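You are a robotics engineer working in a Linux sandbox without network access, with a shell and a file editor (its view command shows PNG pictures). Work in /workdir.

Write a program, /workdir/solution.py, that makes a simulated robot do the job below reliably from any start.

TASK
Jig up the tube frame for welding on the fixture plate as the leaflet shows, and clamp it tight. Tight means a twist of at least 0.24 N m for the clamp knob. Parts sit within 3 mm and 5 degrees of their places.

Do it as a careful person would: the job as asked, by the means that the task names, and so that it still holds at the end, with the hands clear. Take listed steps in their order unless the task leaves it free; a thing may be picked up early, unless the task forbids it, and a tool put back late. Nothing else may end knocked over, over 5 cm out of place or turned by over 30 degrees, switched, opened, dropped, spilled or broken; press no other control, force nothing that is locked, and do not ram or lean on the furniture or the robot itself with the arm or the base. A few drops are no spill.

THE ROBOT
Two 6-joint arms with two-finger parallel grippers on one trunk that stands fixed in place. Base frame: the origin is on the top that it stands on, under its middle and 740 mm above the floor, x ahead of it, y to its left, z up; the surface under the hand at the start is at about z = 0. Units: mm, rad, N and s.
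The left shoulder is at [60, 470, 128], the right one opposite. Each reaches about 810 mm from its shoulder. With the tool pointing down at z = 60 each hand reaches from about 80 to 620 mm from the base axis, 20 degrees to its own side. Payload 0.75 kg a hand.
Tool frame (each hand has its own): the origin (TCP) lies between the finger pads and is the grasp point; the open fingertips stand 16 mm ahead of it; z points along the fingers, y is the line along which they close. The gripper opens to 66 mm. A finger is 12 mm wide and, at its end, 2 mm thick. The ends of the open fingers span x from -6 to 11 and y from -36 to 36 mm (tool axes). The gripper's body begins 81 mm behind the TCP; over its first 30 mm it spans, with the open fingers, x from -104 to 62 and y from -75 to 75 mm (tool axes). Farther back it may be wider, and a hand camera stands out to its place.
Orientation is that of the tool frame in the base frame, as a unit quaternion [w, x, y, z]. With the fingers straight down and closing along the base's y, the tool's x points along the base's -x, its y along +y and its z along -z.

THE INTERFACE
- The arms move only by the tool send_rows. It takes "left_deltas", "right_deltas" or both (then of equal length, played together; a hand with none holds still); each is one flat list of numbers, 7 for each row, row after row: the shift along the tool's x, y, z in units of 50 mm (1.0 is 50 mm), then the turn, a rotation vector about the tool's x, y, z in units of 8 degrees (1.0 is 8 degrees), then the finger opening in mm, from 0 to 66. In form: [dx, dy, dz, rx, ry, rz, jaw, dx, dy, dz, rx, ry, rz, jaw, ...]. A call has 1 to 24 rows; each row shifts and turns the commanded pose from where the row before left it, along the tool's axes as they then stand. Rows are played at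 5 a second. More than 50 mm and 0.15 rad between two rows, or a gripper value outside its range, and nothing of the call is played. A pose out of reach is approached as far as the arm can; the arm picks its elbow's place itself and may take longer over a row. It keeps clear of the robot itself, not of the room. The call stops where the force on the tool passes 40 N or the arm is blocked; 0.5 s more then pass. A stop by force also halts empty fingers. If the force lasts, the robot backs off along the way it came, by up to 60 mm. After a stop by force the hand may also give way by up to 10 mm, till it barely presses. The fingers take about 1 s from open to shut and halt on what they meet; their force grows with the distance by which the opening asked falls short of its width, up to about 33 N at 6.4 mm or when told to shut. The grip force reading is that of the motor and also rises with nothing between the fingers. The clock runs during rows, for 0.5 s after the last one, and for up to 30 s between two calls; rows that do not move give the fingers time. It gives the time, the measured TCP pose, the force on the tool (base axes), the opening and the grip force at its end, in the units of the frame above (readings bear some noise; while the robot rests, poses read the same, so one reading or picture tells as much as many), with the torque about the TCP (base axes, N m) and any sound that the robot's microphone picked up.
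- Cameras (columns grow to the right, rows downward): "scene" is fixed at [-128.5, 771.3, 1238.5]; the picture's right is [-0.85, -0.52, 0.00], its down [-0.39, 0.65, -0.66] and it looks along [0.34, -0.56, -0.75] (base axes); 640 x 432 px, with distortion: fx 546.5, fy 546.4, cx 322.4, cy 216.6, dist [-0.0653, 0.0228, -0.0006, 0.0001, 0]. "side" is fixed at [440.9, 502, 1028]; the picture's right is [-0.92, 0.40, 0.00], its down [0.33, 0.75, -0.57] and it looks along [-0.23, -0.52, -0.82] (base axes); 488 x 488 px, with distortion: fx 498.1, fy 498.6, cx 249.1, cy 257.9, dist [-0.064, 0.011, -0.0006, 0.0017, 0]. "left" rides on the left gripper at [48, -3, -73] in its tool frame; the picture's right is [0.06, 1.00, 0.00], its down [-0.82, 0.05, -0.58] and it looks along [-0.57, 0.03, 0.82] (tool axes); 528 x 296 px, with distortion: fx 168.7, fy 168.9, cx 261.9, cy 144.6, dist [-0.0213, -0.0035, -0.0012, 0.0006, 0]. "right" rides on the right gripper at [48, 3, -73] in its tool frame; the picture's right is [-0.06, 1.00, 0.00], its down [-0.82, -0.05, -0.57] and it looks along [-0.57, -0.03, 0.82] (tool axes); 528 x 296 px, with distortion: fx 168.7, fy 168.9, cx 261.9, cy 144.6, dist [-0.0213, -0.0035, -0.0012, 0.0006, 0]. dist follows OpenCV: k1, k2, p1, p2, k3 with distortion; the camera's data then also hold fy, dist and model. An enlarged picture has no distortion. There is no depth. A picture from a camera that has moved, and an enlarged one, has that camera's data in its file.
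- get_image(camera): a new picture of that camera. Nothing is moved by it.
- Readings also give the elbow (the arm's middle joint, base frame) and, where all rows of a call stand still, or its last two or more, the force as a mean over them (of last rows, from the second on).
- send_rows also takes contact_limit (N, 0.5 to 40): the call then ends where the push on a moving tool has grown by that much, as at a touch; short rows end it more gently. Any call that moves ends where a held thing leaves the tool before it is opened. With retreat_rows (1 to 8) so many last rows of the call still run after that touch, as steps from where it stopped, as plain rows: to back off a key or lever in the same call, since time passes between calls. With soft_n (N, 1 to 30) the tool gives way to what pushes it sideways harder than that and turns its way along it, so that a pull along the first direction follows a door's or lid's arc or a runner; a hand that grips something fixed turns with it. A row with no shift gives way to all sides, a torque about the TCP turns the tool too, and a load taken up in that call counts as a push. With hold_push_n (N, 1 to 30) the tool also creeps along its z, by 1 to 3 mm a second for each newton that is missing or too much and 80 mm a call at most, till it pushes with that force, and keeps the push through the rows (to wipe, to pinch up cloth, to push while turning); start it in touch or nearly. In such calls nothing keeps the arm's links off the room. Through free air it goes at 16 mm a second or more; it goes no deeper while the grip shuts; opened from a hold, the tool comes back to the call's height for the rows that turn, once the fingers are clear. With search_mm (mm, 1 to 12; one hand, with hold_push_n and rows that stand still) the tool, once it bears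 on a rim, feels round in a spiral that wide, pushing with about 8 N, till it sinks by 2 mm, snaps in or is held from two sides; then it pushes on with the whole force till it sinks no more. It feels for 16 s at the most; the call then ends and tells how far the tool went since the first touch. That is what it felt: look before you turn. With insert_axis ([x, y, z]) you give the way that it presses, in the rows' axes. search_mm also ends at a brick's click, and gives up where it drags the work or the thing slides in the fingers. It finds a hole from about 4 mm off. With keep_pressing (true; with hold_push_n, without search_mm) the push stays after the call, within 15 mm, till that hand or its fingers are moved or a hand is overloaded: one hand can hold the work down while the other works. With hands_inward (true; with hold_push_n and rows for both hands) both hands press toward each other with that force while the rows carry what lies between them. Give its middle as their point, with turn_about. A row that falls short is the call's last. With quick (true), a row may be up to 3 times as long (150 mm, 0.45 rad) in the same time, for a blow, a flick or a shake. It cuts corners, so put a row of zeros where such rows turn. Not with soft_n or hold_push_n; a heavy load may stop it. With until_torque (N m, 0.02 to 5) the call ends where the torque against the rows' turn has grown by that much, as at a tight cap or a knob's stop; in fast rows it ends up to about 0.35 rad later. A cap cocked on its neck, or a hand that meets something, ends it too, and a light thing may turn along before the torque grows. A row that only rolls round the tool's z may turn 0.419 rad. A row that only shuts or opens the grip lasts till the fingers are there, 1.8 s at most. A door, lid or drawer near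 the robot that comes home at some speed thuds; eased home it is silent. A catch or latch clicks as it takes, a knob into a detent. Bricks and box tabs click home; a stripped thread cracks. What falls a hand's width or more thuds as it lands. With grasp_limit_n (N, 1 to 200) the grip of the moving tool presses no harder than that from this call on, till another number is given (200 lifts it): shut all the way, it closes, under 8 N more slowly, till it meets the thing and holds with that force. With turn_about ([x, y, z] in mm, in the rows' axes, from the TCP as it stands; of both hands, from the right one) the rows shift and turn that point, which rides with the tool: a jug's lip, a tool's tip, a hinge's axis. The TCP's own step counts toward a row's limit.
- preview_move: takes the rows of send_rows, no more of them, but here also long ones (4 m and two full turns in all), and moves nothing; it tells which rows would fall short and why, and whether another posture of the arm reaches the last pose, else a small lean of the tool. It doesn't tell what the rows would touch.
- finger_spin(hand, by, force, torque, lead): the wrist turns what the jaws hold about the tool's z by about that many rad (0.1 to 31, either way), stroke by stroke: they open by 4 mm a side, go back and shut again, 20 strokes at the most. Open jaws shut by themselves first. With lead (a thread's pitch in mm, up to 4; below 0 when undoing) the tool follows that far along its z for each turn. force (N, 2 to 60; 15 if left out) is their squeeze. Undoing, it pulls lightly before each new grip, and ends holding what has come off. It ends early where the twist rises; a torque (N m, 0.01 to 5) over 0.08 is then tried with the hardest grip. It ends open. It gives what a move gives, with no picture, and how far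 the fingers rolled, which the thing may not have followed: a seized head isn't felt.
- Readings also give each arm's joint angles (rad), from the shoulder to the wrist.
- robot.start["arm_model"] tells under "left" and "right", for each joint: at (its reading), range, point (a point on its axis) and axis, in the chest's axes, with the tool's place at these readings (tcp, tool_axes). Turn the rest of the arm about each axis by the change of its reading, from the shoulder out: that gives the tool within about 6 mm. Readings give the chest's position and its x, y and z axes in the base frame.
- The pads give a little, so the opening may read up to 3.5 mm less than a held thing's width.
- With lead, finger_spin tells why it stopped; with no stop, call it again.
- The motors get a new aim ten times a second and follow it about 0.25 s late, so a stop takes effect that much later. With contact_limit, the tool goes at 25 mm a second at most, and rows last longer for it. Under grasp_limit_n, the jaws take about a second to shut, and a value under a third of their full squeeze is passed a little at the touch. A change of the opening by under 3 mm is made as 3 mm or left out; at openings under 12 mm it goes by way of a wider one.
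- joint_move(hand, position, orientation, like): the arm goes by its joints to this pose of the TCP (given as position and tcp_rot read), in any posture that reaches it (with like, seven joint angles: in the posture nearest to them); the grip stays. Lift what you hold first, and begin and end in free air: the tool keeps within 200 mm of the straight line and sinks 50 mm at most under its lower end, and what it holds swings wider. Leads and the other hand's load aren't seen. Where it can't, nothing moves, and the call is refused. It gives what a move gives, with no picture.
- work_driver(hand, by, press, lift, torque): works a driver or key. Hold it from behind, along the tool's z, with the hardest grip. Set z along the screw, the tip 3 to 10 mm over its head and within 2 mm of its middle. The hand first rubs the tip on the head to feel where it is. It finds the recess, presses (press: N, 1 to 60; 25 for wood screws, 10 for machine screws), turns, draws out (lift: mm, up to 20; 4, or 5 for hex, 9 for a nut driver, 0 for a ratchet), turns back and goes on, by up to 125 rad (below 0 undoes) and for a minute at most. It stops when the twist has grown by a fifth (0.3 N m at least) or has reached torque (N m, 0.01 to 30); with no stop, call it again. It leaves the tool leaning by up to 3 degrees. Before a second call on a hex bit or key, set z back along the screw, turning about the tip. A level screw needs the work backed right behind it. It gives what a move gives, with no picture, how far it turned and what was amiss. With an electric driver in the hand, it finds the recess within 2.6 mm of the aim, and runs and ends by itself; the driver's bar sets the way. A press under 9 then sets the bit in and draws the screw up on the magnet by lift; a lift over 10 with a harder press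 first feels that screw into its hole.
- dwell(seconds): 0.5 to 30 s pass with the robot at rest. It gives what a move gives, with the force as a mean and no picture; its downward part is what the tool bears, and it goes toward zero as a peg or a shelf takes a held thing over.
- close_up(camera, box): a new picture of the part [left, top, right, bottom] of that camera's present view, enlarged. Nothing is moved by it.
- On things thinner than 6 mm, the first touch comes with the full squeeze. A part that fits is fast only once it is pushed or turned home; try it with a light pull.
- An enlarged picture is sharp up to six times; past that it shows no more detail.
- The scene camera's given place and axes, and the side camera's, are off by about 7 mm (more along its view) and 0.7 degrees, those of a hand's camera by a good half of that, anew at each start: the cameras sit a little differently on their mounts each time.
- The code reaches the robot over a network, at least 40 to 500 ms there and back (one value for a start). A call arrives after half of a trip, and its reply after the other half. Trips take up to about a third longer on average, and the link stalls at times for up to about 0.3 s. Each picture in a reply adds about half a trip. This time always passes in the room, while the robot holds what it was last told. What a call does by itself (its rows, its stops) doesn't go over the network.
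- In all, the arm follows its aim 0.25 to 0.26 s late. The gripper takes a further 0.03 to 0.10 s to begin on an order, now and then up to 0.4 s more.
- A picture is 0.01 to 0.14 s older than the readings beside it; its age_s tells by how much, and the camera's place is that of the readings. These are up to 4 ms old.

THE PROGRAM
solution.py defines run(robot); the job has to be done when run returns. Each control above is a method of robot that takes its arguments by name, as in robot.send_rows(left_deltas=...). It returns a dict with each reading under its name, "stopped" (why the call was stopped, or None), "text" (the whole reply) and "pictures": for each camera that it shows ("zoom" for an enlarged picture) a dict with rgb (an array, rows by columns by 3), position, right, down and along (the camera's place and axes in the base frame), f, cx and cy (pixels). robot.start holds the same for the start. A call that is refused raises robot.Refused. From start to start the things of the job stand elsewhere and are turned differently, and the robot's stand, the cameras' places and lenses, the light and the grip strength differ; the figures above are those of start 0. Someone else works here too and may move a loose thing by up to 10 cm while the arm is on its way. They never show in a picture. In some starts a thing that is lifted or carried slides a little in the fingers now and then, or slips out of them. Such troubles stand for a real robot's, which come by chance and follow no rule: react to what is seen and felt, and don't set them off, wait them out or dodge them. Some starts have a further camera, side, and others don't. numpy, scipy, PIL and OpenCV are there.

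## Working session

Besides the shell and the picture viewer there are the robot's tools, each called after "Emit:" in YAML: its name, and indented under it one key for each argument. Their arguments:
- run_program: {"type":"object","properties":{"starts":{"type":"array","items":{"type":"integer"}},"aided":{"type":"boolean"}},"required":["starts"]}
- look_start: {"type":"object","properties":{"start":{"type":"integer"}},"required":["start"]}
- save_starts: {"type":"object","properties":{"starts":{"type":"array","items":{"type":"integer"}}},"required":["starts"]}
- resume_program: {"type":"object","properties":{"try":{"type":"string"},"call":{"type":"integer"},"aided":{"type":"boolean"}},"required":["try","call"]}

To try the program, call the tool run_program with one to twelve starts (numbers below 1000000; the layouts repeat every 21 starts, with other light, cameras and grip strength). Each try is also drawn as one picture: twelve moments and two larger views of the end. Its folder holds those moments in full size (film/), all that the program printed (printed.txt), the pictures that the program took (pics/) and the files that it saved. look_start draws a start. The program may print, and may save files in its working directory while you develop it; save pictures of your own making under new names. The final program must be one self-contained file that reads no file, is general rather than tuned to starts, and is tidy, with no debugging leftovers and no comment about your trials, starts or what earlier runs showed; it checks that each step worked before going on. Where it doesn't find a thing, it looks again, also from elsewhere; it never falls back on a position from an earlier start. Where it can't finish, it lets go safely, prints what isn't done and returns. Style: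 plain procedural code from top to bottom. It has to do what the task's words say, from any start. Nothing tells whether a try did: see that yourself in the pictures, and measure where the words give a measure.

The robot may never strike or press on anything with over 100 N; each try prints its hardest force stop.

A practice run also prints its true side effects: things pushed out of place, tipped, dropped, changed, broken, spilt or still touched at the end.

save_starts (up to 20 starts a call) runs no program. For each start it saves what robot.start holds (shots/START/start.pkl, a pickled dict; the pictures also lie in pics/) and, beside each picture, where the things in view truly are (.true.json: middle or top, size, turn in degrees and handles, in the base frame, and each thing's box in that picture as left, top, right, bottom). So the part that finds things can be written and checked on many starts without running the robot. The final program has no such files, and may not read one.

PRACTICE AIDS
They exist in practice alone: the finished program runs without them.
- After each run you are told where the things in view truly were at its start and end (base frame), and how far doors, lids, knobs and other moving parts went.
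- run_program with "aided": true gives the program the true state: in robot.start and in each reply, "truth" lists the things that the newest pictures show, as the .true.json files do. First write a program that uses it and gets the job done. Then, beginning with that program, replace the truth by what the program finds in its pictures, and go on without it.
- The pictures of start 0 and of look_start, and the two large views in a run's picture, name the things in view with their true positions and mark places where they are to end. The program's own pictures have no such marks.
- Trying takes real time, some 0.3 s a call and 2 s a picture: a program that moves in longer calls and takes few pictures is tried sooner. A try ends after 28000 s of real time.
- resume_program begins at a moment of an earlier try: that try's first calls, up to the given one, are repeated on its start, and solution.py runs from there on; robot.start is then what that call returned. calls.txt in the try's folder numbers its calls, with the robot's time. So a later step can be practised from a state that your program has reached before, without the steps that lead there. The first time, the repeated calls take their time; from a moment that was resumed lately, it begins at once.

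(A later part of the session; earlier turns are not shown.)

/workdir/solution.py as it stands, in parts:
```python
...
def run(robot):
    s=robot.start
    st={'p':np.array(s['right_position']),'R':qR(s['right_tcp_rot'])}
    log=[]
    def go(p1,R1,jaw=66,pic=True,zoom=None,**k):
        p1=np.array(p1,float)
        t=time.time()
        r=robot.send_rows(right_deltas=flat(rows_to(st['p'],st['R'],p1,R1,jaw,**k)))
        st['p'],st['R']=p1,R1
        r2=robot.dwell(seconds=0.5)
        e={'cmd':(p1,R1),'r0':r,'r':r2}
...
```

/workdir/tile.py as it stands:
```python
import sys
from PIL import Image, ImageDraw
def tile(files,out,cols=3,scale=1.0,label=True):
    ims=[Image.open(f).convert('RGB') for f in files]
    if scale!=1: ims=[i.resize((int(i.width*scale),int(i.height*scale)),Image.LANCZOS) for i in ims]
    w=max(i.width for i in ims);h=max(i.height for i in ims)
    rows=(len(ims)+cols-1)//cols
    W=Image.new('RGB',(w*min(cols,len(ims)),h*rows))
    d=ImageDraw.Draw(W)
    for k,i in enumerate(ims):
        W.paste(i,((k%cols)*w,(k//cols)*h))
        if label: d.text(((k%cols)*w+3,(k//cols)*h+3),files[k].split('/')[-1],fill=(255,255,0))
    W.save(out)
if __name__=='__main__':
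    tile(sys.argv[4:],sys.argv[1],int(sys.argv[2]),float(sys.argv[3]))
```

Emit:
run_program:
  starts: [2,0]

```text
start 2: the program ran to its end; ended at 193 s after 217 calls; force stops 0; side effects: none; picture: runs/005_start2/film.png
truly, at the start (base frame, mm): round stop middle [404.0, -407.0, 23.0], turned -90.0 degrees; round stop middle [404.0, -464.0, 23.0], turned -90.0 degrees; round stop middle [403.0, -521.0, 23.0], turned -90.0 degrees; round stop middle [459.0, -408.0, 23.0], turned -90.0 degrees; round stop middle [459.0, -465.0, 23.0], turned -90.0 degrees; round stop middle [458.0, -522.0, 23.0], turned -90.0 degrees; fence bar middle [284.0, -406.0, 20.0], turned -90.0 degrees; fence bar middle [284.0, -463.0, 20.0], turned -90.0 degrees; long tube middle [187.0, -33.0, 13.0], turned -2.0 degrees; long tube middle [279.0, 38.0, 13.0], turned -13.0 degrees; short tube middle [232.0, 116.0, 13.0], turned 4.0 degrees; short tube middle [420.0, 146.0, 13.0], turned -1.0 degrees; short tube middle [227.0, 184.0, 13.0], turned 2.0 degrees; clamp strap middle [462.0, -31.0, 5.0], turned -83.0 degrees; clamp strap middle [482.0, -252.0, 5.0], turned -96.0 degrees; clamp knob middle [238.0, -526.0, 41.0], turned -90.0 degrees
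truly, at the end (base frame, mm): round stop middle [404.0, -407.0, 23.0], turned -90.0 degrees; round stop middle [404.0, -464.0, 23.0], turned -90.0 degrees; round stop middle [403.0, -521.0, 23.0], turned -90.0 degrees; round stop middle [459.0, -408.0, 23.0], turned -90.0 degrees; round stop middle [459.0, -465.0, 23.0], turned -90.0 degrees; round stop middle [458.0, -522.0, 23.0], turned -90.0 degrees; fence bar middle [284.0, -406.0, 20.0], turned -90.0 degrees; fence bar middle [284.0, -463.0, 20.0], turned -90.0 degrees; long tube middle [187.0, -33.0, 13.0], turned -2.0 degrees; long tube middle [279.0, 38.0, 13.0], turned -13.0 degrees; short tube middle [232.0, 116.0, 13.0], turned 4.0 degrees; short tube middle [420.0, 146.0, 13.0], turned -1.0 degrees; short tube middle [227.0, 184.0, 13.0], turned 2.0 degrees; clamp strap middle [462.0, -31.0, 5.0], turned -83.0 degrees; clamp strap middle [482.0, -252.0, 5.0], turned -96.0 degrees; clamp knob middle [238.0, -526.0, 41.0], turned -90.0 degrees
.92  0.11 -0.11] [-2.02, -1.38, -2.33] None 1.6 0.8
[ 295. -217.   90.] [-1.5 -2.5 -4.9] [-1.2 -2.4 -4.6] [-0.8   0.11 -0.11] [-2.74, -1.87, -2.9] None 1.5 0.8
[ 296. -217.   90.] [-1.8 -2.3 -4.3] [-1.3 -2.1 -4. ] [-0.69  0.   -0.11] [-3.56, -2.33, -2.24] None 1.5 1.2
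[ 295. -217.   90.] [ 0.2 -2.  -3.8] [ 0.4 -1.9 -3.6] [-0.69 -0.11 -0.11] [-2.74, -1.75, -1.74] None 1.3 0.9
[ 294. -217.   90.] [ 1.5 -1.8 -3.4] [ 1.5 -1.7 -3.4] [-0.57 -0.11 -0.11] [0.09, -0.44, -0.63] None 1.6 0.9
[ 293. -217.   90.] [ 2.5 -1.6 -3.3] [ 2.4 -1.6 -3.3] [-0.57 -0.11 -0.11] [2.07, 1.64, -0.37] None 1.7 1.2
[ 292. -217.   90.] [ 2.6 -1.1 -3. ] [ 2.4 -1.2 -3.1] [-0.57 -0.11  0.  ] [4.1, 3.37, 0.14] None 1.6 0.8
[ 291. -217.   90.] [ 2.9 -0.9 -3.4] [ 2.6 -1.1 -3.6] [-0.69  0.    0.  ] [4.65, 3.85, 0.41] None 1.8 0.8
[ 290. -217.   90.] [ 2.3 -0.9 -4. ] [ 2.1 -1.  -4.1] [-0.69  0.    0.  ] [4.55, 3.86, 0.47] None 1.5 0.8
[ 289. -217.   90.] [ 2.8 -1.2 -4.3] [ 2.4 -1.5 -4.5] [-0.8   0.11  0.  ] [5.1, 4.48, 0.2] None 1.9 0.7
[ 288. -217.   90.] [ 2.1 -1.2 -4.9] [ 1.9 -1.3 -5. ] [-0.92  0.11  0.  ] [5.08, 4.93, 0.19] None 1.6 0.8
[ 288. -217.   92.] [ 1.8 -1.7 -6.7] [ 1.8 -1.7 -6.6] [-1.03  0.23  0.  ] [2.75, 2.16, -3.24] None 1.5 0.8
[ 288. -217.   94.] [ 0.8 -2.6 -8.4] [ 0.8 -2.5 -8.1] [-1.26  0.46  0.  ] [2.71, 2.13, -4.18] None 1.8 1.1
[ 288. -217.   96.] [ 0.  -3.  -9.4] [ 0.1 -2.9 -9.1] [-1.26  0.46  0.  ] [2.49, 1.6, -4.76] None 2.0 0.8
[ 288. -217.   94.] [ 0.2 -2.8 -6.6] [ 0.2 -2.7 -6.4] [-1.26  0.46  0.  ] [2.88, 1.79, -1.89] None 1.5 0.8
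[ 288. -217.   92.] [ 1.1 -1.6 -4.5] [ 1.  -1.6 -4.5] [-0.92  0.11  0.11] [4.19, 4.3, 0.48] None 1.6 0.9
[ 288. -217.   90.] [ 1.2 -1.4 -2.8] [ 1.2 -1.5 -2.9] [-0.8   0.    0.11] [3.79, 3.71, 1.07] None 1.9 0.7
[ 288. -217.   88.] [ 1.6 -1.1 -1.5] [ 1.5 -1.2 -1.6] [-0.57 -0.11  0.11] [2.94, 3.09, 1.4] None 1.6 0.7
[ 288. -217.   86.] [ 1.9 -0.7  0.2] [ 1.7 -0.7  0. ] [-0.34 -0.34  0.  ] [2.91, 2.22, 2.2] None 1.5 0.8
[ 288. -217.   86.] [ 1.5 -0.8 -0.1] [ 1.4 -0.8 -0.1] [-0.46 -0.23  0.  ] [-0.14, -1.12, 0.1] None 1.9 1.7
[ 288. -217.   86.] [ 1.4 -0.6 -0.3] [ 1.4 -0.7 -0.5] [-0.46 -0.23  0.11] [1.38, 1.19, 1.5] None 2.2 1.7
[ 288. -217.   86.] [ 1.3 -0.9 -0.9] [ 1.2 -0.9 -1. ] [-0.34 -0.34  0.11] [1.61, 1.4, 1.53] None 2.0 1.4
[ 288. -217.   86.] [ 0.5 -1.4 -0.9] [ 0.6 -1.3 -0.8] [-0.57 -0.11  0.11] [-2.29, -2.65, -1.21] None 2.6 1.3
[ 288. -217.   86.] [ 0.6 -1.3 -0.8] [ 0.5 -1.3 -0.9] [-0.57 -0.11  0.11] [0.79, 0.96, 0.75] None 2.8 1.6

start 0: the program ran to its end; ended at 189 s after 217 calls; force stops 0; side effects: none; picture: runs/005_start0/film.png
truly, at the start (base frame, mm): round stop middle [419.0, -424.0, 23.0], turned -91.0 degrees; round stop middle [418.0, -481.0, 23.0], turned -91.0 degrees; round stop middle [416.0, -538.0, 23.0], turned -91.0 degrees; round stop middle [474.0, -425.0, 23.0], turned -91.0 degrees; round stop middle [473.0, -482.0, 23.0], turned -91.0 degrees; round stop middle [471.0, -539.0, 23.0], turned -91.0 degrees; fence bar middle [299.0, -421.0, 20.0], turned -91.0 degrees; fence bar middle [298.0, -478.0, 20.0], turned -91.0 degrees; long tube middle [295.0, -5.0, 13.0], turned 0.0 degrees; long tube middle [223.0, 57.0, 13.0], turned -2.0 degrees; short tube middle [238.0, 118.0, 13.0], turned -3.0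 degrees; short tube middle [391.0, 150.0, 13.0], turned 33.0 degrees; short tube middle [166.0, 172.0, 13.0], turned 6.0 degrees; clamp strap middle [453.0, -17.0, 5.0], turned -79.0 degrees; clamp strap middle [466.0, -264.0, 5.0], turned -99.0 degrees; clamp knob middle [251.0, -540.0, 41.0], turned -91.0 degrees
truly, at the end (base frame, mm): round stop middle [419.0, -424.0, 23.0], turned -91.0 degrees; round stop middle [418.0, -481.0, 23.0], turned -91.0 degrees; round stop middle [416.0, -538.0, 23.0], turned -91.0 degrees; round stop middle [474.0, -425.0, 23.0], turned -91.0 degrees; round stop middle [473.0, -482.0, 23.0], turned -91.0 degrees; round stop middle [471.0, -539.0, 23.0], turned -91.0 degrees; fence bar middle [299.0, -421.0, 20.0], turned -91.0 degrees; fence bar middle [298.0, -478.0, 20.0], turned -91.0 degrees; long tube middle [295.0, -5.0, 13.0], turned 0.0 degrees; long tube middle [223.0, 57.0, 13.0], turned -2.0 degrees; short tube middle [238.0, 118.0, 13.0], turned -3.0 degrees; short tube middle [391.0, 150.0, 13.0], turned 33.0 degrees; short tube middle [166.0, 172.0, 13.0], turned 6.0 degrees; clamp strap middle [453.0, -17.0, 5.0], turned -79.0 degrees; clamp strap middle [466.0, -264.0, 5.0], turned -99.0 degrees; clamp knob middle [251.0, -540.0, 41.0], turned -91.0 degrees
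15  0.34  0.23] [-0.92, -0.16, -1.67] None 1.5 1.2
[ 295. -217.   90.] [-1.5 -2.2 -4. ] [-1.1 -2.2 -3.8] [-1.03  0.34  0.23] [-2.97, -2.25, -2.37] None 1.9 0.8
[ 296. -217.   90.] [-1.4 -2.2 -3.4] [-1.2 -2.1 -3.3] [-0.92  0.23  0.23] [-2.44, -2.22, -1.71] None 1.8 0.9
[ 295. -217.   90.] [-0.1 -1.9 -3.1] [ 0.  -1.9 -3. ] [-0.92  0.23  0.23] [-0.66, -0.59, -1.06] None 1.6 1.1
[ 294. -217.   90.] [ 0.9 -1.7 -2.9] [ 0.8 -1.7 -2.9] [-0.92  0.23  0.34] [1.11, 0.34, -0.77] None 1.3 0.8
[ 293. -217.   90.] [ 1.1 -1.3 -2.8] [ 1.  -1.3 -2.8] [-0.92  0.23  0.34] [2.68, 2.37, -0.42] None 1.6 0.8
[ 292. -217.   90.] [ 1.4 -1.1 -2.9] [ 1.2 -1.1 -3. ] [-0.92  0.23  0.34] [2.97, 2.42, -0.1] None 1.7 1.2
[ 291. -217.   90.] [ 1.5 -0.7 -2.9] [ 1.4 -0.8 -3. ] [-0.92  0.23  0.34] [3.42, 3.44, 0.24] None 1.6 0.8
[ 290. -217.   90.] [ 2.  -1.2 -3.5] [ 1.7 -1.4 -3.7] [-1.03  0.34  0.34] [5.66, 5.1, 0.96] None 1.7 0.8
[ 289. -217.   90.] [ 1.3 -1.3 -4.2] [ 1.1 -1.4 -4.3] [-1.15  0.34  0.34] [5.14, 4.99, 0.19] None 1.7 0.8
[ 288. -217.   90.] [ 1.2 -0.9 -4.5] [ 1.  -1.1 -4.6] [-1.15  0.34  0.34] [5.92, 5.61, 0.75] None 1.5 0.7
[ 288. -217.   92.] [ 0.8 -1.2 -6.6] [ 0.7 -1.3 -6.6] [-1.15  0.46  0.34] [4.39, 4.54, -2.26] None 1.7 0.8
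[ 288. -217.   94.] [ 0.  -2.1 -8.5] [ 0.  -2.  -8.2] [-1.38  0.57  0.34] [2.05, 1.83, -3.88] None 1.5 0.8
[ 288. -217.   96.] [-0.8 -2.8 -9.9] [-0.8 -2.6 -9.5] [-1.6   0.92  0.34] [1.02, 0.3, -5.31] None 2.1 0.7
[ 288. -217.   94.] [-0.7 -2.5 -7.1] [-0.7 -2.4 -7. ] [-1.49  0.8   0.34] [2.66, 2.9, -1.84] None 1.5 0.8
[ 288. -217.   92.] [-0.1 -1.9 -4.7] [-0.1 -1.9 -4.7] [-1.26  0.57  0.34] [2.86, 3.11, -0.66] None 1.7 0.9
[ 288. -217.   90.] [ 0.7 -1.1 -3. ] [ 0.6 -1.2 -3.1] [-1.15  0.46  0.34] [3.55, 3.9, 0.81] None 1.4 1.2
[ 288. -217.   88.] [ 1.3 -0.4 -1. ] [ 1.1 -0.6 -1.2] [-0.92  0.23  0.34] [4.12, 4.51, 2.28] None 1.9 0.8
[ 288. -217.   86.] [ 1.1 -0.5 -0.6] [ 0.9 -0.7 -0.9] [-0.69  0.    0.34] [3.61, 4.1, 2.62] None 1.5 0.8
[ 288. -217.   86.] [ 0.5 -0.8 -1.2] [ 0.5 -0.9 -1.3] [-0.69  0.11  0.34] [1.42, 2.52, 1.29] None 2.0 1.4
[ 288. -217.   86.] [ 0.4 -1.1 -1.4] [ 0.4 -1.  -1.5] [-0.8   0.    0.34] [1.1, 0.09, 0.85] None 2.6 1.3
[ 288. -217.   86.] [ 0.  -0.9 -1.6] [ 0.1 -0.9 -1.7] [-0.69  0.11  0.23] [1.59, 1.6, 1.28] None 2.0 1.5
[ 288. -217.   86.] [ 0.  -1.  -1.8] [ 0.  -1.1 -1.9] [-0.69  0.23  0.23] [0.78, 2.53, 0.35] None 2.0 1.4
[ 288. -217.   86.] [ 0.5 -1.4 -1.9] [ 0.6 -1.4 -1.8] [-0.8   0.    0.34] [-0.9, -1.42, -0.95] None 2.9 1.3
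```

```bash
cd /workdir; head -48 runs/005_start2/printed.txt; python3 -c "
import pickle,numpy as np
from PIL import Image
import tile
fs=[]
for s in (2,0):
    L=pickle.load(open(f'runs/005_start{s}/log.pkl','rb'))['log']
    for n,k in ((0,'pic'),(2,'pic'),(3,'pic'),(3,'zoom'),(-3,'pic'),(-1,'zoom')):
        f=f'v/t{s}_{n}{k}.png';Image.fromarray(L[n][k]['rgb']).save(f);fs.append(f)
tile.tile(fs,'v/a.png',3,1.2)
"
```

```text
[ 220. -215.  280.] [-0.2 -4.4  0. ] [-0.5 -3.8  0.6] [-0.34  0.    0.  ] [-3.0, -5.84, -4.16] None 2.0 0.9
[ 220. -215.  180.] [-0.2 -2.   3.4] [-0.1 -2.   2.3] [ 0.23 -0.34  0.23] [-0.37, 0.41, 3.97] None 2.3 1.2
[ 220. -215.   90.] [ 1.9 -0.3  4.4] [ 1.8 -0.9  2.5] [ 0.23 -0.23  0.  ] [-0.6, 0.59, 4.34] None 2.0 1.5
[ 290. -215.   90.] [-1.3 -2.8 -0.3] [ 0.3 -2.4 -0.2] [-0.11 -0.23 -0.11] [-5.53, -4.65, -1.4] None 1.5 1.6
[ 290. -140.   90.] [ 0.4 -4.8 -0.2] [ 0.5 -3.3  0. ] [-0.11 -0.11 -0.11] [-4.4, -7.26, -0.92] None 1.6 0.8
[ 290. -215.   90.] [ 1.5  1.  -8.5] [ 1.3 -0.5 -9. ] [-1.15  0.8  -0.11] [5.96, 6.88, -0.79] None 1.6 1.1
[ 290. -290.   90.] [ 0.7  1.5 -6.7] [ 0.4 -0.5 -7.3] [-0.92  0.8  -0.11] [6.31, 5.81, -0.46] None 1.7 0.8
[ 290. -215.   90.] [-0.7 -3.6  0. ] [-0.4 -2.  -0.5] [-0.11 -0.23 -0.11] [-4.35, -5.83, -1.22] None 1.5 1.1
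[ 360. -215.   90.] [-3.5 -1.3  0.1] [-1.6 -0.5 -0.2] [-0.23 -0.11 -0.11] [-6.67, -4.69, -1.25] None 1.6 0.8
[ 290. -215.   90.] [ 3.2 -2.2 -6.5] [ 1.7 -2.6 -6.9] [-1.26  0.8  -0.11] [6.89, 6.09, -0.54] None 1.4 1.1
[ 290. -215.  150.] [  0.6  -3.6 -10.7] [ 1.2 -3.2 -8.7] [-1.38  0.92 -0.23] [1.08, -0.06, -5.33] None 1.4 0.8
[ 290. -215.   90.] [ 1.4 -1.   6.2] [ 0.9 -0.9  4.5] [ 0.   -0.34 -0.11] [0.42, -0.25, 3.91] None 1.5 1.1
[ 290. -215.   90.] [ 1.4 -1.5  1.7] [ 1.4 -1.5  1.6] [-0.24 -0.42 -0.45] [-1.36, -1.27, 2.25] None 2.4 0.9
[ 290. -215.   90.] [ 1.3 -1.4  1.3] [ 1.2 -1.4  1.2] [-0.34 -0.34  0.11] [-1.42, -2.64, 1.53] None 2.6 0.6
[ 290. -215.   90.] [ 1.3 -1.4  1. ] [ 1.3 -1.3  1. ] [-0.34 -0.38 -0.13] [-2.49, -2.68, 0.16] None 2.2 0.9
[ 290. -215.   90.] [ 1.4 -1.1  0. ] [ 1.8 -0.6 -0.2] [-0.39 -0.44  0.1 ] [0.44, 0.31, 1.99] None 2.5 0.7
[ 290. -215.   90.] [ 1.5 -1.  -0.3] [ 1.5 -1.  -0.2] [-0.49 -0.32  0.16] [-2.44, -2.94, -0.71] None 2.1 0.8
[ 290. -215.   90.] [ 1.6 -0.9 -0.3] [ 1.6 -0.9 -0.2] [-0.46 -0.34 -0.34] [-2.12, -2.2, -0.29] None 4.6 0.6
[ 290. -215.   90.] [ 1.6 -0.8 -0.3] [ 1.5 -0.9 -0.4] [-0.5  -0.29 -0.25] [0.2, 0.31, 0.59] None 3.1 1.2
[ 290. -215.   90.] [ 1.6 -0.7 -0.5] [ 1.7 -0.5 -0.6] [-0.32 -0.32 -0.4 ] [1.51, 1.79, 1.9] None 2.1 1.0
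[ 290. -215.   90.] [ 0.9 -0.5 -0.6] [ 0.9 -0.6 -0.7] [-0.46 -0.11  0.34] [0.69, 1.29, 0.95] None 4.1 0.7
[ 290. -215.   90.] [ 0.2 -1.9  0.4] [ 0.3 -1.6  0.5] [-0.45 -0.6   0.15] [-6.04, -4.9, -1.18] None 1.8 0.8
[ 290. -215.   90.] [ 1.5 -1.8 -7. ] [ 1.4 -2.  -7.2] [-1.03  0.92 -0.23] [6.46, 6.11, -1.07] None 2.5 0.7
[ 290. -215.   90.] [ 1.3 -1.9 -6.4] [ 1.3 -2.3 -6.5] [-1.26  0.36 -0.11] [5.74, 6.38, -0.74] None 1.8 0.8
[ 290. -215.   90.] [-0.1 -1.7  0.4] [ 0.  -1.5  0.4] [-0.23 -0.57 -0.11] [-5.53, -4.95, -1.11] None 2.6 0.6
[ 290. -215.   90.] [ 0.9 -0.2 -6.6] [ 0.8 -0.4 -6.7] [-1.28  0.47 -0.07] [5.77, 6.6, -0.66] None 1.8 0.9
[ 290. -215.   90.] [-0.1 -2.7  1.2] [ 0.1 -2.6  1.2] [-0.23 -0.46  0.  ] [-4.28, -6.03, -1.38] None 2.2 0.7
[ 290. -215.   90.] [ 0.7 -3.5  0.6] [ 0.8 -3.3  0.7] [-0.1  -0.13 -0.22] [-4.4, -6.63, -1.05] None 1.6 0.9
[ 290. -215.   90.] [ 0.2 -1.1 -6.4] [ 0.  -0.8 -6.8] [-1.26  0.46  0.  ] [5.64, 7.39, -0.71] None 2.5 0.7
[ 290. -214.   90.] [ 0.  -2.  -6.7] [ 0.  -1.9 -6.6] [-1.26  0.46  0.  ] [2.14, 2.62, -1.9] None 1.9 0.9
[ 290. -213.   90.] [ 0.1 -2.9 -6.4] [ 0.1 -2.7 -6.2] [-1.15  0.34  0.  ] [1.89, 1.71, -2.04] None 2.0 0.7
[ 290. -212.   90.] [ 0.1 -3.5 -6.1] [ 0.2 -3.3 -5.8] [-1.15  0.23  0.  ] [-0.21, -1.14, -2.34] None 1.9 0.9
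[ 290. -211.   90.] [ 0.2 -3.8 -5.6] [ 0.3 -3.5 -5.3] [-1.03  0.23  0.  ] [-0.32, -1.7, -1.21] None 1.7 1.2
[ 290. -210.   90.] [ 0.1 -3.8 -5. ] [ 0.3 -3.5 -4.7] [-0.92  0.11  0.11] [-1.3, -2.5, -2.33] None 1.9 0.9
[ 290. -209.   90.] [ 1.  -3.3 -3.3] [ 1.2 -3.  -3.1] [-0.69 -0.11  0.11] [-2.79, -3.96, -1.62] None 2.1 0.9
[ 290. -210.   90.] [ 1.3 -1.8 -2.9] [ 1.3 -1.6 -3. ] [-0.57 -0.23  0.11] [-0.21, -0.8, -0.91] None 2.2 0.7
[ 290. -211.   90.] [ 1.4 -0.6 -3. ] [ 1.4 -0.8 -3. ] [-0.57 -0.23  0.  ] [1.47, 2.56, 1.06] None 1.9 0.9
[ 290. -212.   90.] [ 1.4  0.1 -3.1] [ 1.4 -0.1 -3.2] [-0.69 -0.11  0.  ] [3.31, 4.67, 0.53] None 1.6 1.3
[ 290. -213.   90.] [ 1.1  0.8 -3.3] [ 1.   0.6 -3.4] [-0.69 -0.11  0.  ] [3.07, 4.65, 0.78] None 1.5 0.8
[ 290. -214.   90.] [ 0.8  0.8 -3.7] [ 0.7  0.6 -3.8] [-0.8  0.   0. ] [3.77, 5.3, -0.32] None 1.6 0.9
[ 290. -215.   90.] [ 1.1  0.6 -4.6] [ 1.   0.4 -4.7] [-0.8  0.   0. ] [3.51, 5.16, -0.04] None 2.1 0.8
[ 290. -216.   90.] [ 0.3  0.6 -5.3] [ 0.1  0.3 -5.5] [-1.03  0.23  0.  ] [4.5, 5.68, -0.58] None 1.6 0.9
[ 290. -217.   90.] [ 0.1 -0.3 -6. ] [ 0.  -0.5 -6.1] [-1.03  0.34 -0.11] [4.94, 6.58, -0.32] None 1.6 0.8
[ 291. -217.   90.] [-1.  -0.7 -6. ] [-0.9 -0.8 -6. ] [-1.03  0.34 -0.11] [2.84, 3.85, -0.94] None 2.1 0.9
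[ 292. -217.   90.] [-1.7 -1.  -5.9] [-1.5 -1.  -5.7] [-1.03  0.23 -0.11] [0.54, 1.61, -2.12] None 1.6 0.9
[ 293. -217.   90.] [-1.6 -1.7 -5.8] [-1.5 -1.7 -5.6] [-1.03  0.23 -0.11] [0.37, 1.35, -2.28] None 1.8 1.2
[ 294. -217.   90.] [-2.  -1.8 -5.3] [-1.7 -1.6 -5. ] [-0.92  0.11 -0.11] [-2.02, -1.38, -2.33] None 1.6 0.8
[ 295. -217.   90.] [-1.5 -2.5 -4.9] [-1.2 -2.4 -4.6] [-0.8   0.11 -0.11] [-2.74, -1.87, -2.9] None 1.5 0.8
```

View /workdir/v/a.png

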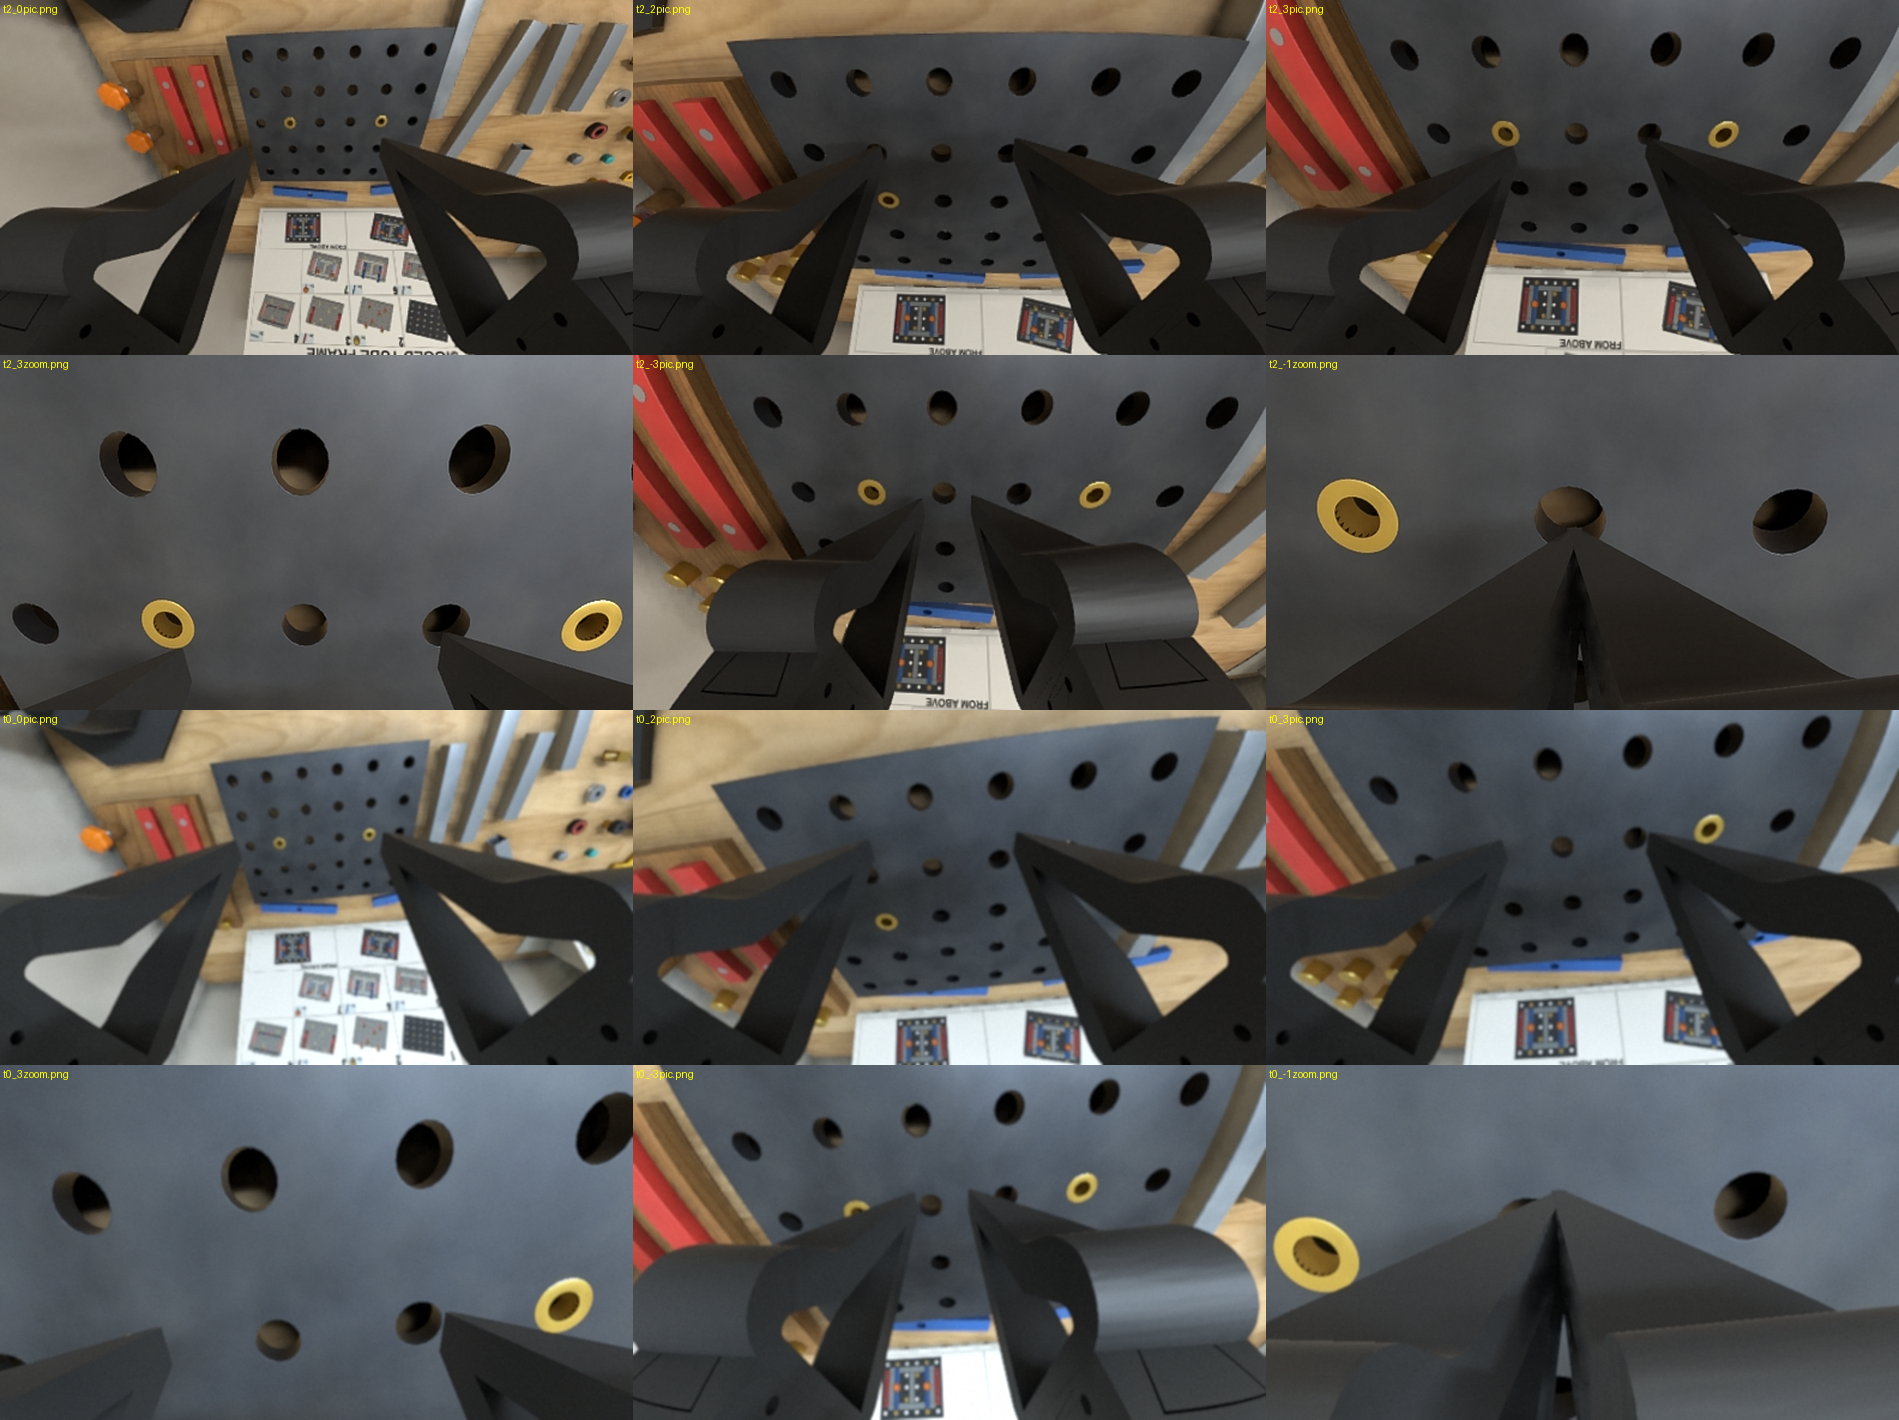

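```bash
cd /workdir; cat > vis0.py <<'E'
import numpy as np, cv2
from scipy import ndimage as ndi
from scipy.spatial.transform import Rotation as Rot
def pose(R=np.eye(3),p=(0,0,0)):
    T=np.eye(4);T[:3,:3]=R;T[:3,3]=p;return T
def inv(T): return pose(T[:3,:3].T,-T[:3,:3].T@T[:3,3])
def app(T,P): return np.asarray(P)@T[:3,:3].T+T[:3,3]
def ex(v): return pose(Rot.from_rotvec(v[3:]).as_matrix(),v[:3])
def lg(T): return np.r_[T[:3,3],Rot.from_matrix(T[:3,:3]).as_rotvec()]
def camT(p):
    M=np.array([p['right'],p['down'],p['along']]).T
    u,_,vt=np.linalg.svd(M)
    return pose(u@vt,p['position'])
def proj(p,Pc):
    z=np.maximum(Pc[...,2],1e-3)
    x=Pc[...,0]/z;y=Pc[...,1]/z
    if 'dist' in p:
        k1,k2,p1,p2,k3=p['dist'];r2=np.minimum(x*x+y*y,4.5)
        g=1+r2*(k1+r2*(k2+r2*k3))
        x,y=x*g+2*p1*x*y+p2*(r2+2*x*x),y*g+p1*(r2+2*y*y)+2*p2*x*y
    return np.stack([x*p['f']+p['cx'],y*p.get('fy',p['f'])+p['cy']],-1)
def rays(p,uv):
    uv=np.asarray(uv,float).reshape(-1,2)
    K=np.array([[p['f'],0,p['cx']],[0,p.get('fy',p['f']),p['cy']],[0,0,1]])
    n=cv2.undistortPointsIter(uv[:,None],K,np.array(p.get('dist',np.zeros(5)),float),None,None,(3,30,1e-9))[:,0]
    return np.c_[n,np.ones(len(n))]
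def onplane(p,T,uv,z):
    d=rays(p,uv)@T[:3,:3].T
    return T[:3,3]+d*((z-T[2,3])/d[:,2])[:,None]
def rectify(p,T,x0,x1,y0,y1,z,s=1.0):
    X,Y=np.meshgrid(np.arange(x0,x1,s),np.arange(y0,y1,s),indexing='ij')
    uv=proj(p,app(inv(T),np.stack([X,Y,np.full_like(X,z)],-1))).astype(np.float32)
    return cv2.remap(p['rgb'],uv[...,0],uv[...,1],cv2.INTER_LINEAR)
HOLES=np.array([(a,b,0.) for a in range(-100,101,50) for b in range(-125,126,50)])
BUSH=(HOLES[:,0]==0)&(abs(HOLES[:,1])==75)
def edge_search(img,uv,n,reach,sig=0.8):
    t=np.arange(-reach-3,reach+3.01,0.5)
    S=(uv[:,None]+t[None,:,None]*n[:,None]).astype(np.float32)
    prof=cv2.remap(img,S[...,0],S[...,1],cv2.INTER_CUBIC,borderMode=cv2.BORDER_REPLICATE)
    g=ndi.gaussian_filter1d(prof,sig*2,axis=1,order=1)*2
    m=np.linalg.norm(g,axis=2)
    pk=(m[:,1:-1]>=m[:,:-2])&(m[:,1:-1]>m[:,2:])&(abs(t[1:-1])<=reach)
    sc=np.where(pk,np.minimum(m[:,1:-1],6)*np.exp(-0.5*(t[1:-1]/reach*1.5)**2),0)
    k=sc.argmax(1)+1;i=np.arange(len(uv))
    a,b,c=m[i,k-1],m[i,k],m[i,k+1]
    off=t[k]+0.25*(a-c)/np.minimum(a-2*b+c,-1e-6)
    return off,np.where(sc.max(1)>0,b,0)
def fit_plate(p,C,rh=8.,rb=10.,reaches=(6,4,3,2,1.5),free=True,mask=None):
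    """C: camera pose in plate frame"""
    img=p['rgb'].astype(np.float32);H,W=img.shape[:2]
    a=np.arange(24)*np.pi/12
    ring=np.c_[np.cos(a),np.sin(a),0*a];tan=np.c_[-np.sin(a),np.cos(a),0*a]
    cen=np.repeat(HOLES,24,0);isb=np.repeat(BUSH,24);ring=np.tile(ring,(30,1));tan=np.tile(tan,(30,1))
    def pts(C,r): return proj(p,app(inv(C),cen+ring*np.where(isb,r[1],r[0])[:,None]))
    r=np.array([rh,rb])
    for reach in reaches:
        uv=pts(C,r);d=proj(p,app(inv(C),cen+ring*np.where(isb,r[1],r[0])[:,None]+tan*.1))-uv
        n=np.c_[d[:,1],-d[:,0]];n/=np.linalg.norm(n,axis=1)[:,None]+1e-9
        ok=(uv[:,0]>4)&(uv[:,0]<W-5)&(uv[:,1]>4)&(uv[:,1]<H-5)&(app(inv(C),cen)[:,2]>20)
        if mask is not None: ok&=~mask[np.clip(uv[:,1],0,H-1).astype(int),np.clip(uv[:,0],0,W-1).astype(int)]
        off,st=edge_search(img,uv,n,reach);ok&=st>2.5
        tgt=uv+n*off[:,None]
        for it in range(3):
            uv=pts(C,r);res=((tgt-uv)*n).sum(1)
            J=[((pts(C@ex(np.eye(6)[k]*e),r)-uv)*n).sum(1)/e for k,e in enumerate([.01]*3+[1e-4]*3)]
            if reach<=3 and free: J+=[((pts(C,r+np.eye(2)[k]*.01)-uv)*n).sum(1)/.01 for k in range(2)]
            J=np.array(J).T
            w=ok*np.minimum(st,8)/8/(1+(res/(reach/4))**2)
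            A=(J*w[:,None]).T@J+np.eye(J.shape[1])*1e-3
            dx=np.linalg.solve(A,(J*w[:,None]).T@res)
            C=C@ex(dx[:6]);
            if len(dx)>6:r=r+dx[6:]
    good=ok&(abs(res)<0.7)
    return C,r,good.sum(),ok.sum(),np.sqrt(np.mean(res[good]**2)),tgt[good]
def finger_mask(p):
    H,W=p['rgb'].shape[:2];m=np.zeros((H,W),np.uint8)
    cv2.fillPoly(m,[np.array([[0,140],[205,103],[222,120],[175,296],[0,296]]),np.array([[528,130],[315,97],[300,115],[360,296],[528,296]])],1)
    return m>0
E
cat > an1.py <<'E'
import pickle,sys
from vis0 import *
from PIL import Image
for s in (2,0):
    L=pickle.load(open(f'runs/005_start{s}/log.pkl','rb'))['log']
    p=L[0]['pic'];T=camT(p)
    Image.fromarray(rectify(p,T,0,600,-650,250,25)[::-1,::-1]).save(f'v/r{s}.png')
E
python3 an1.py; python3 tile.py v/a.png 2 1 v/r2.png v/r0.png
```

```text
(no output)
```

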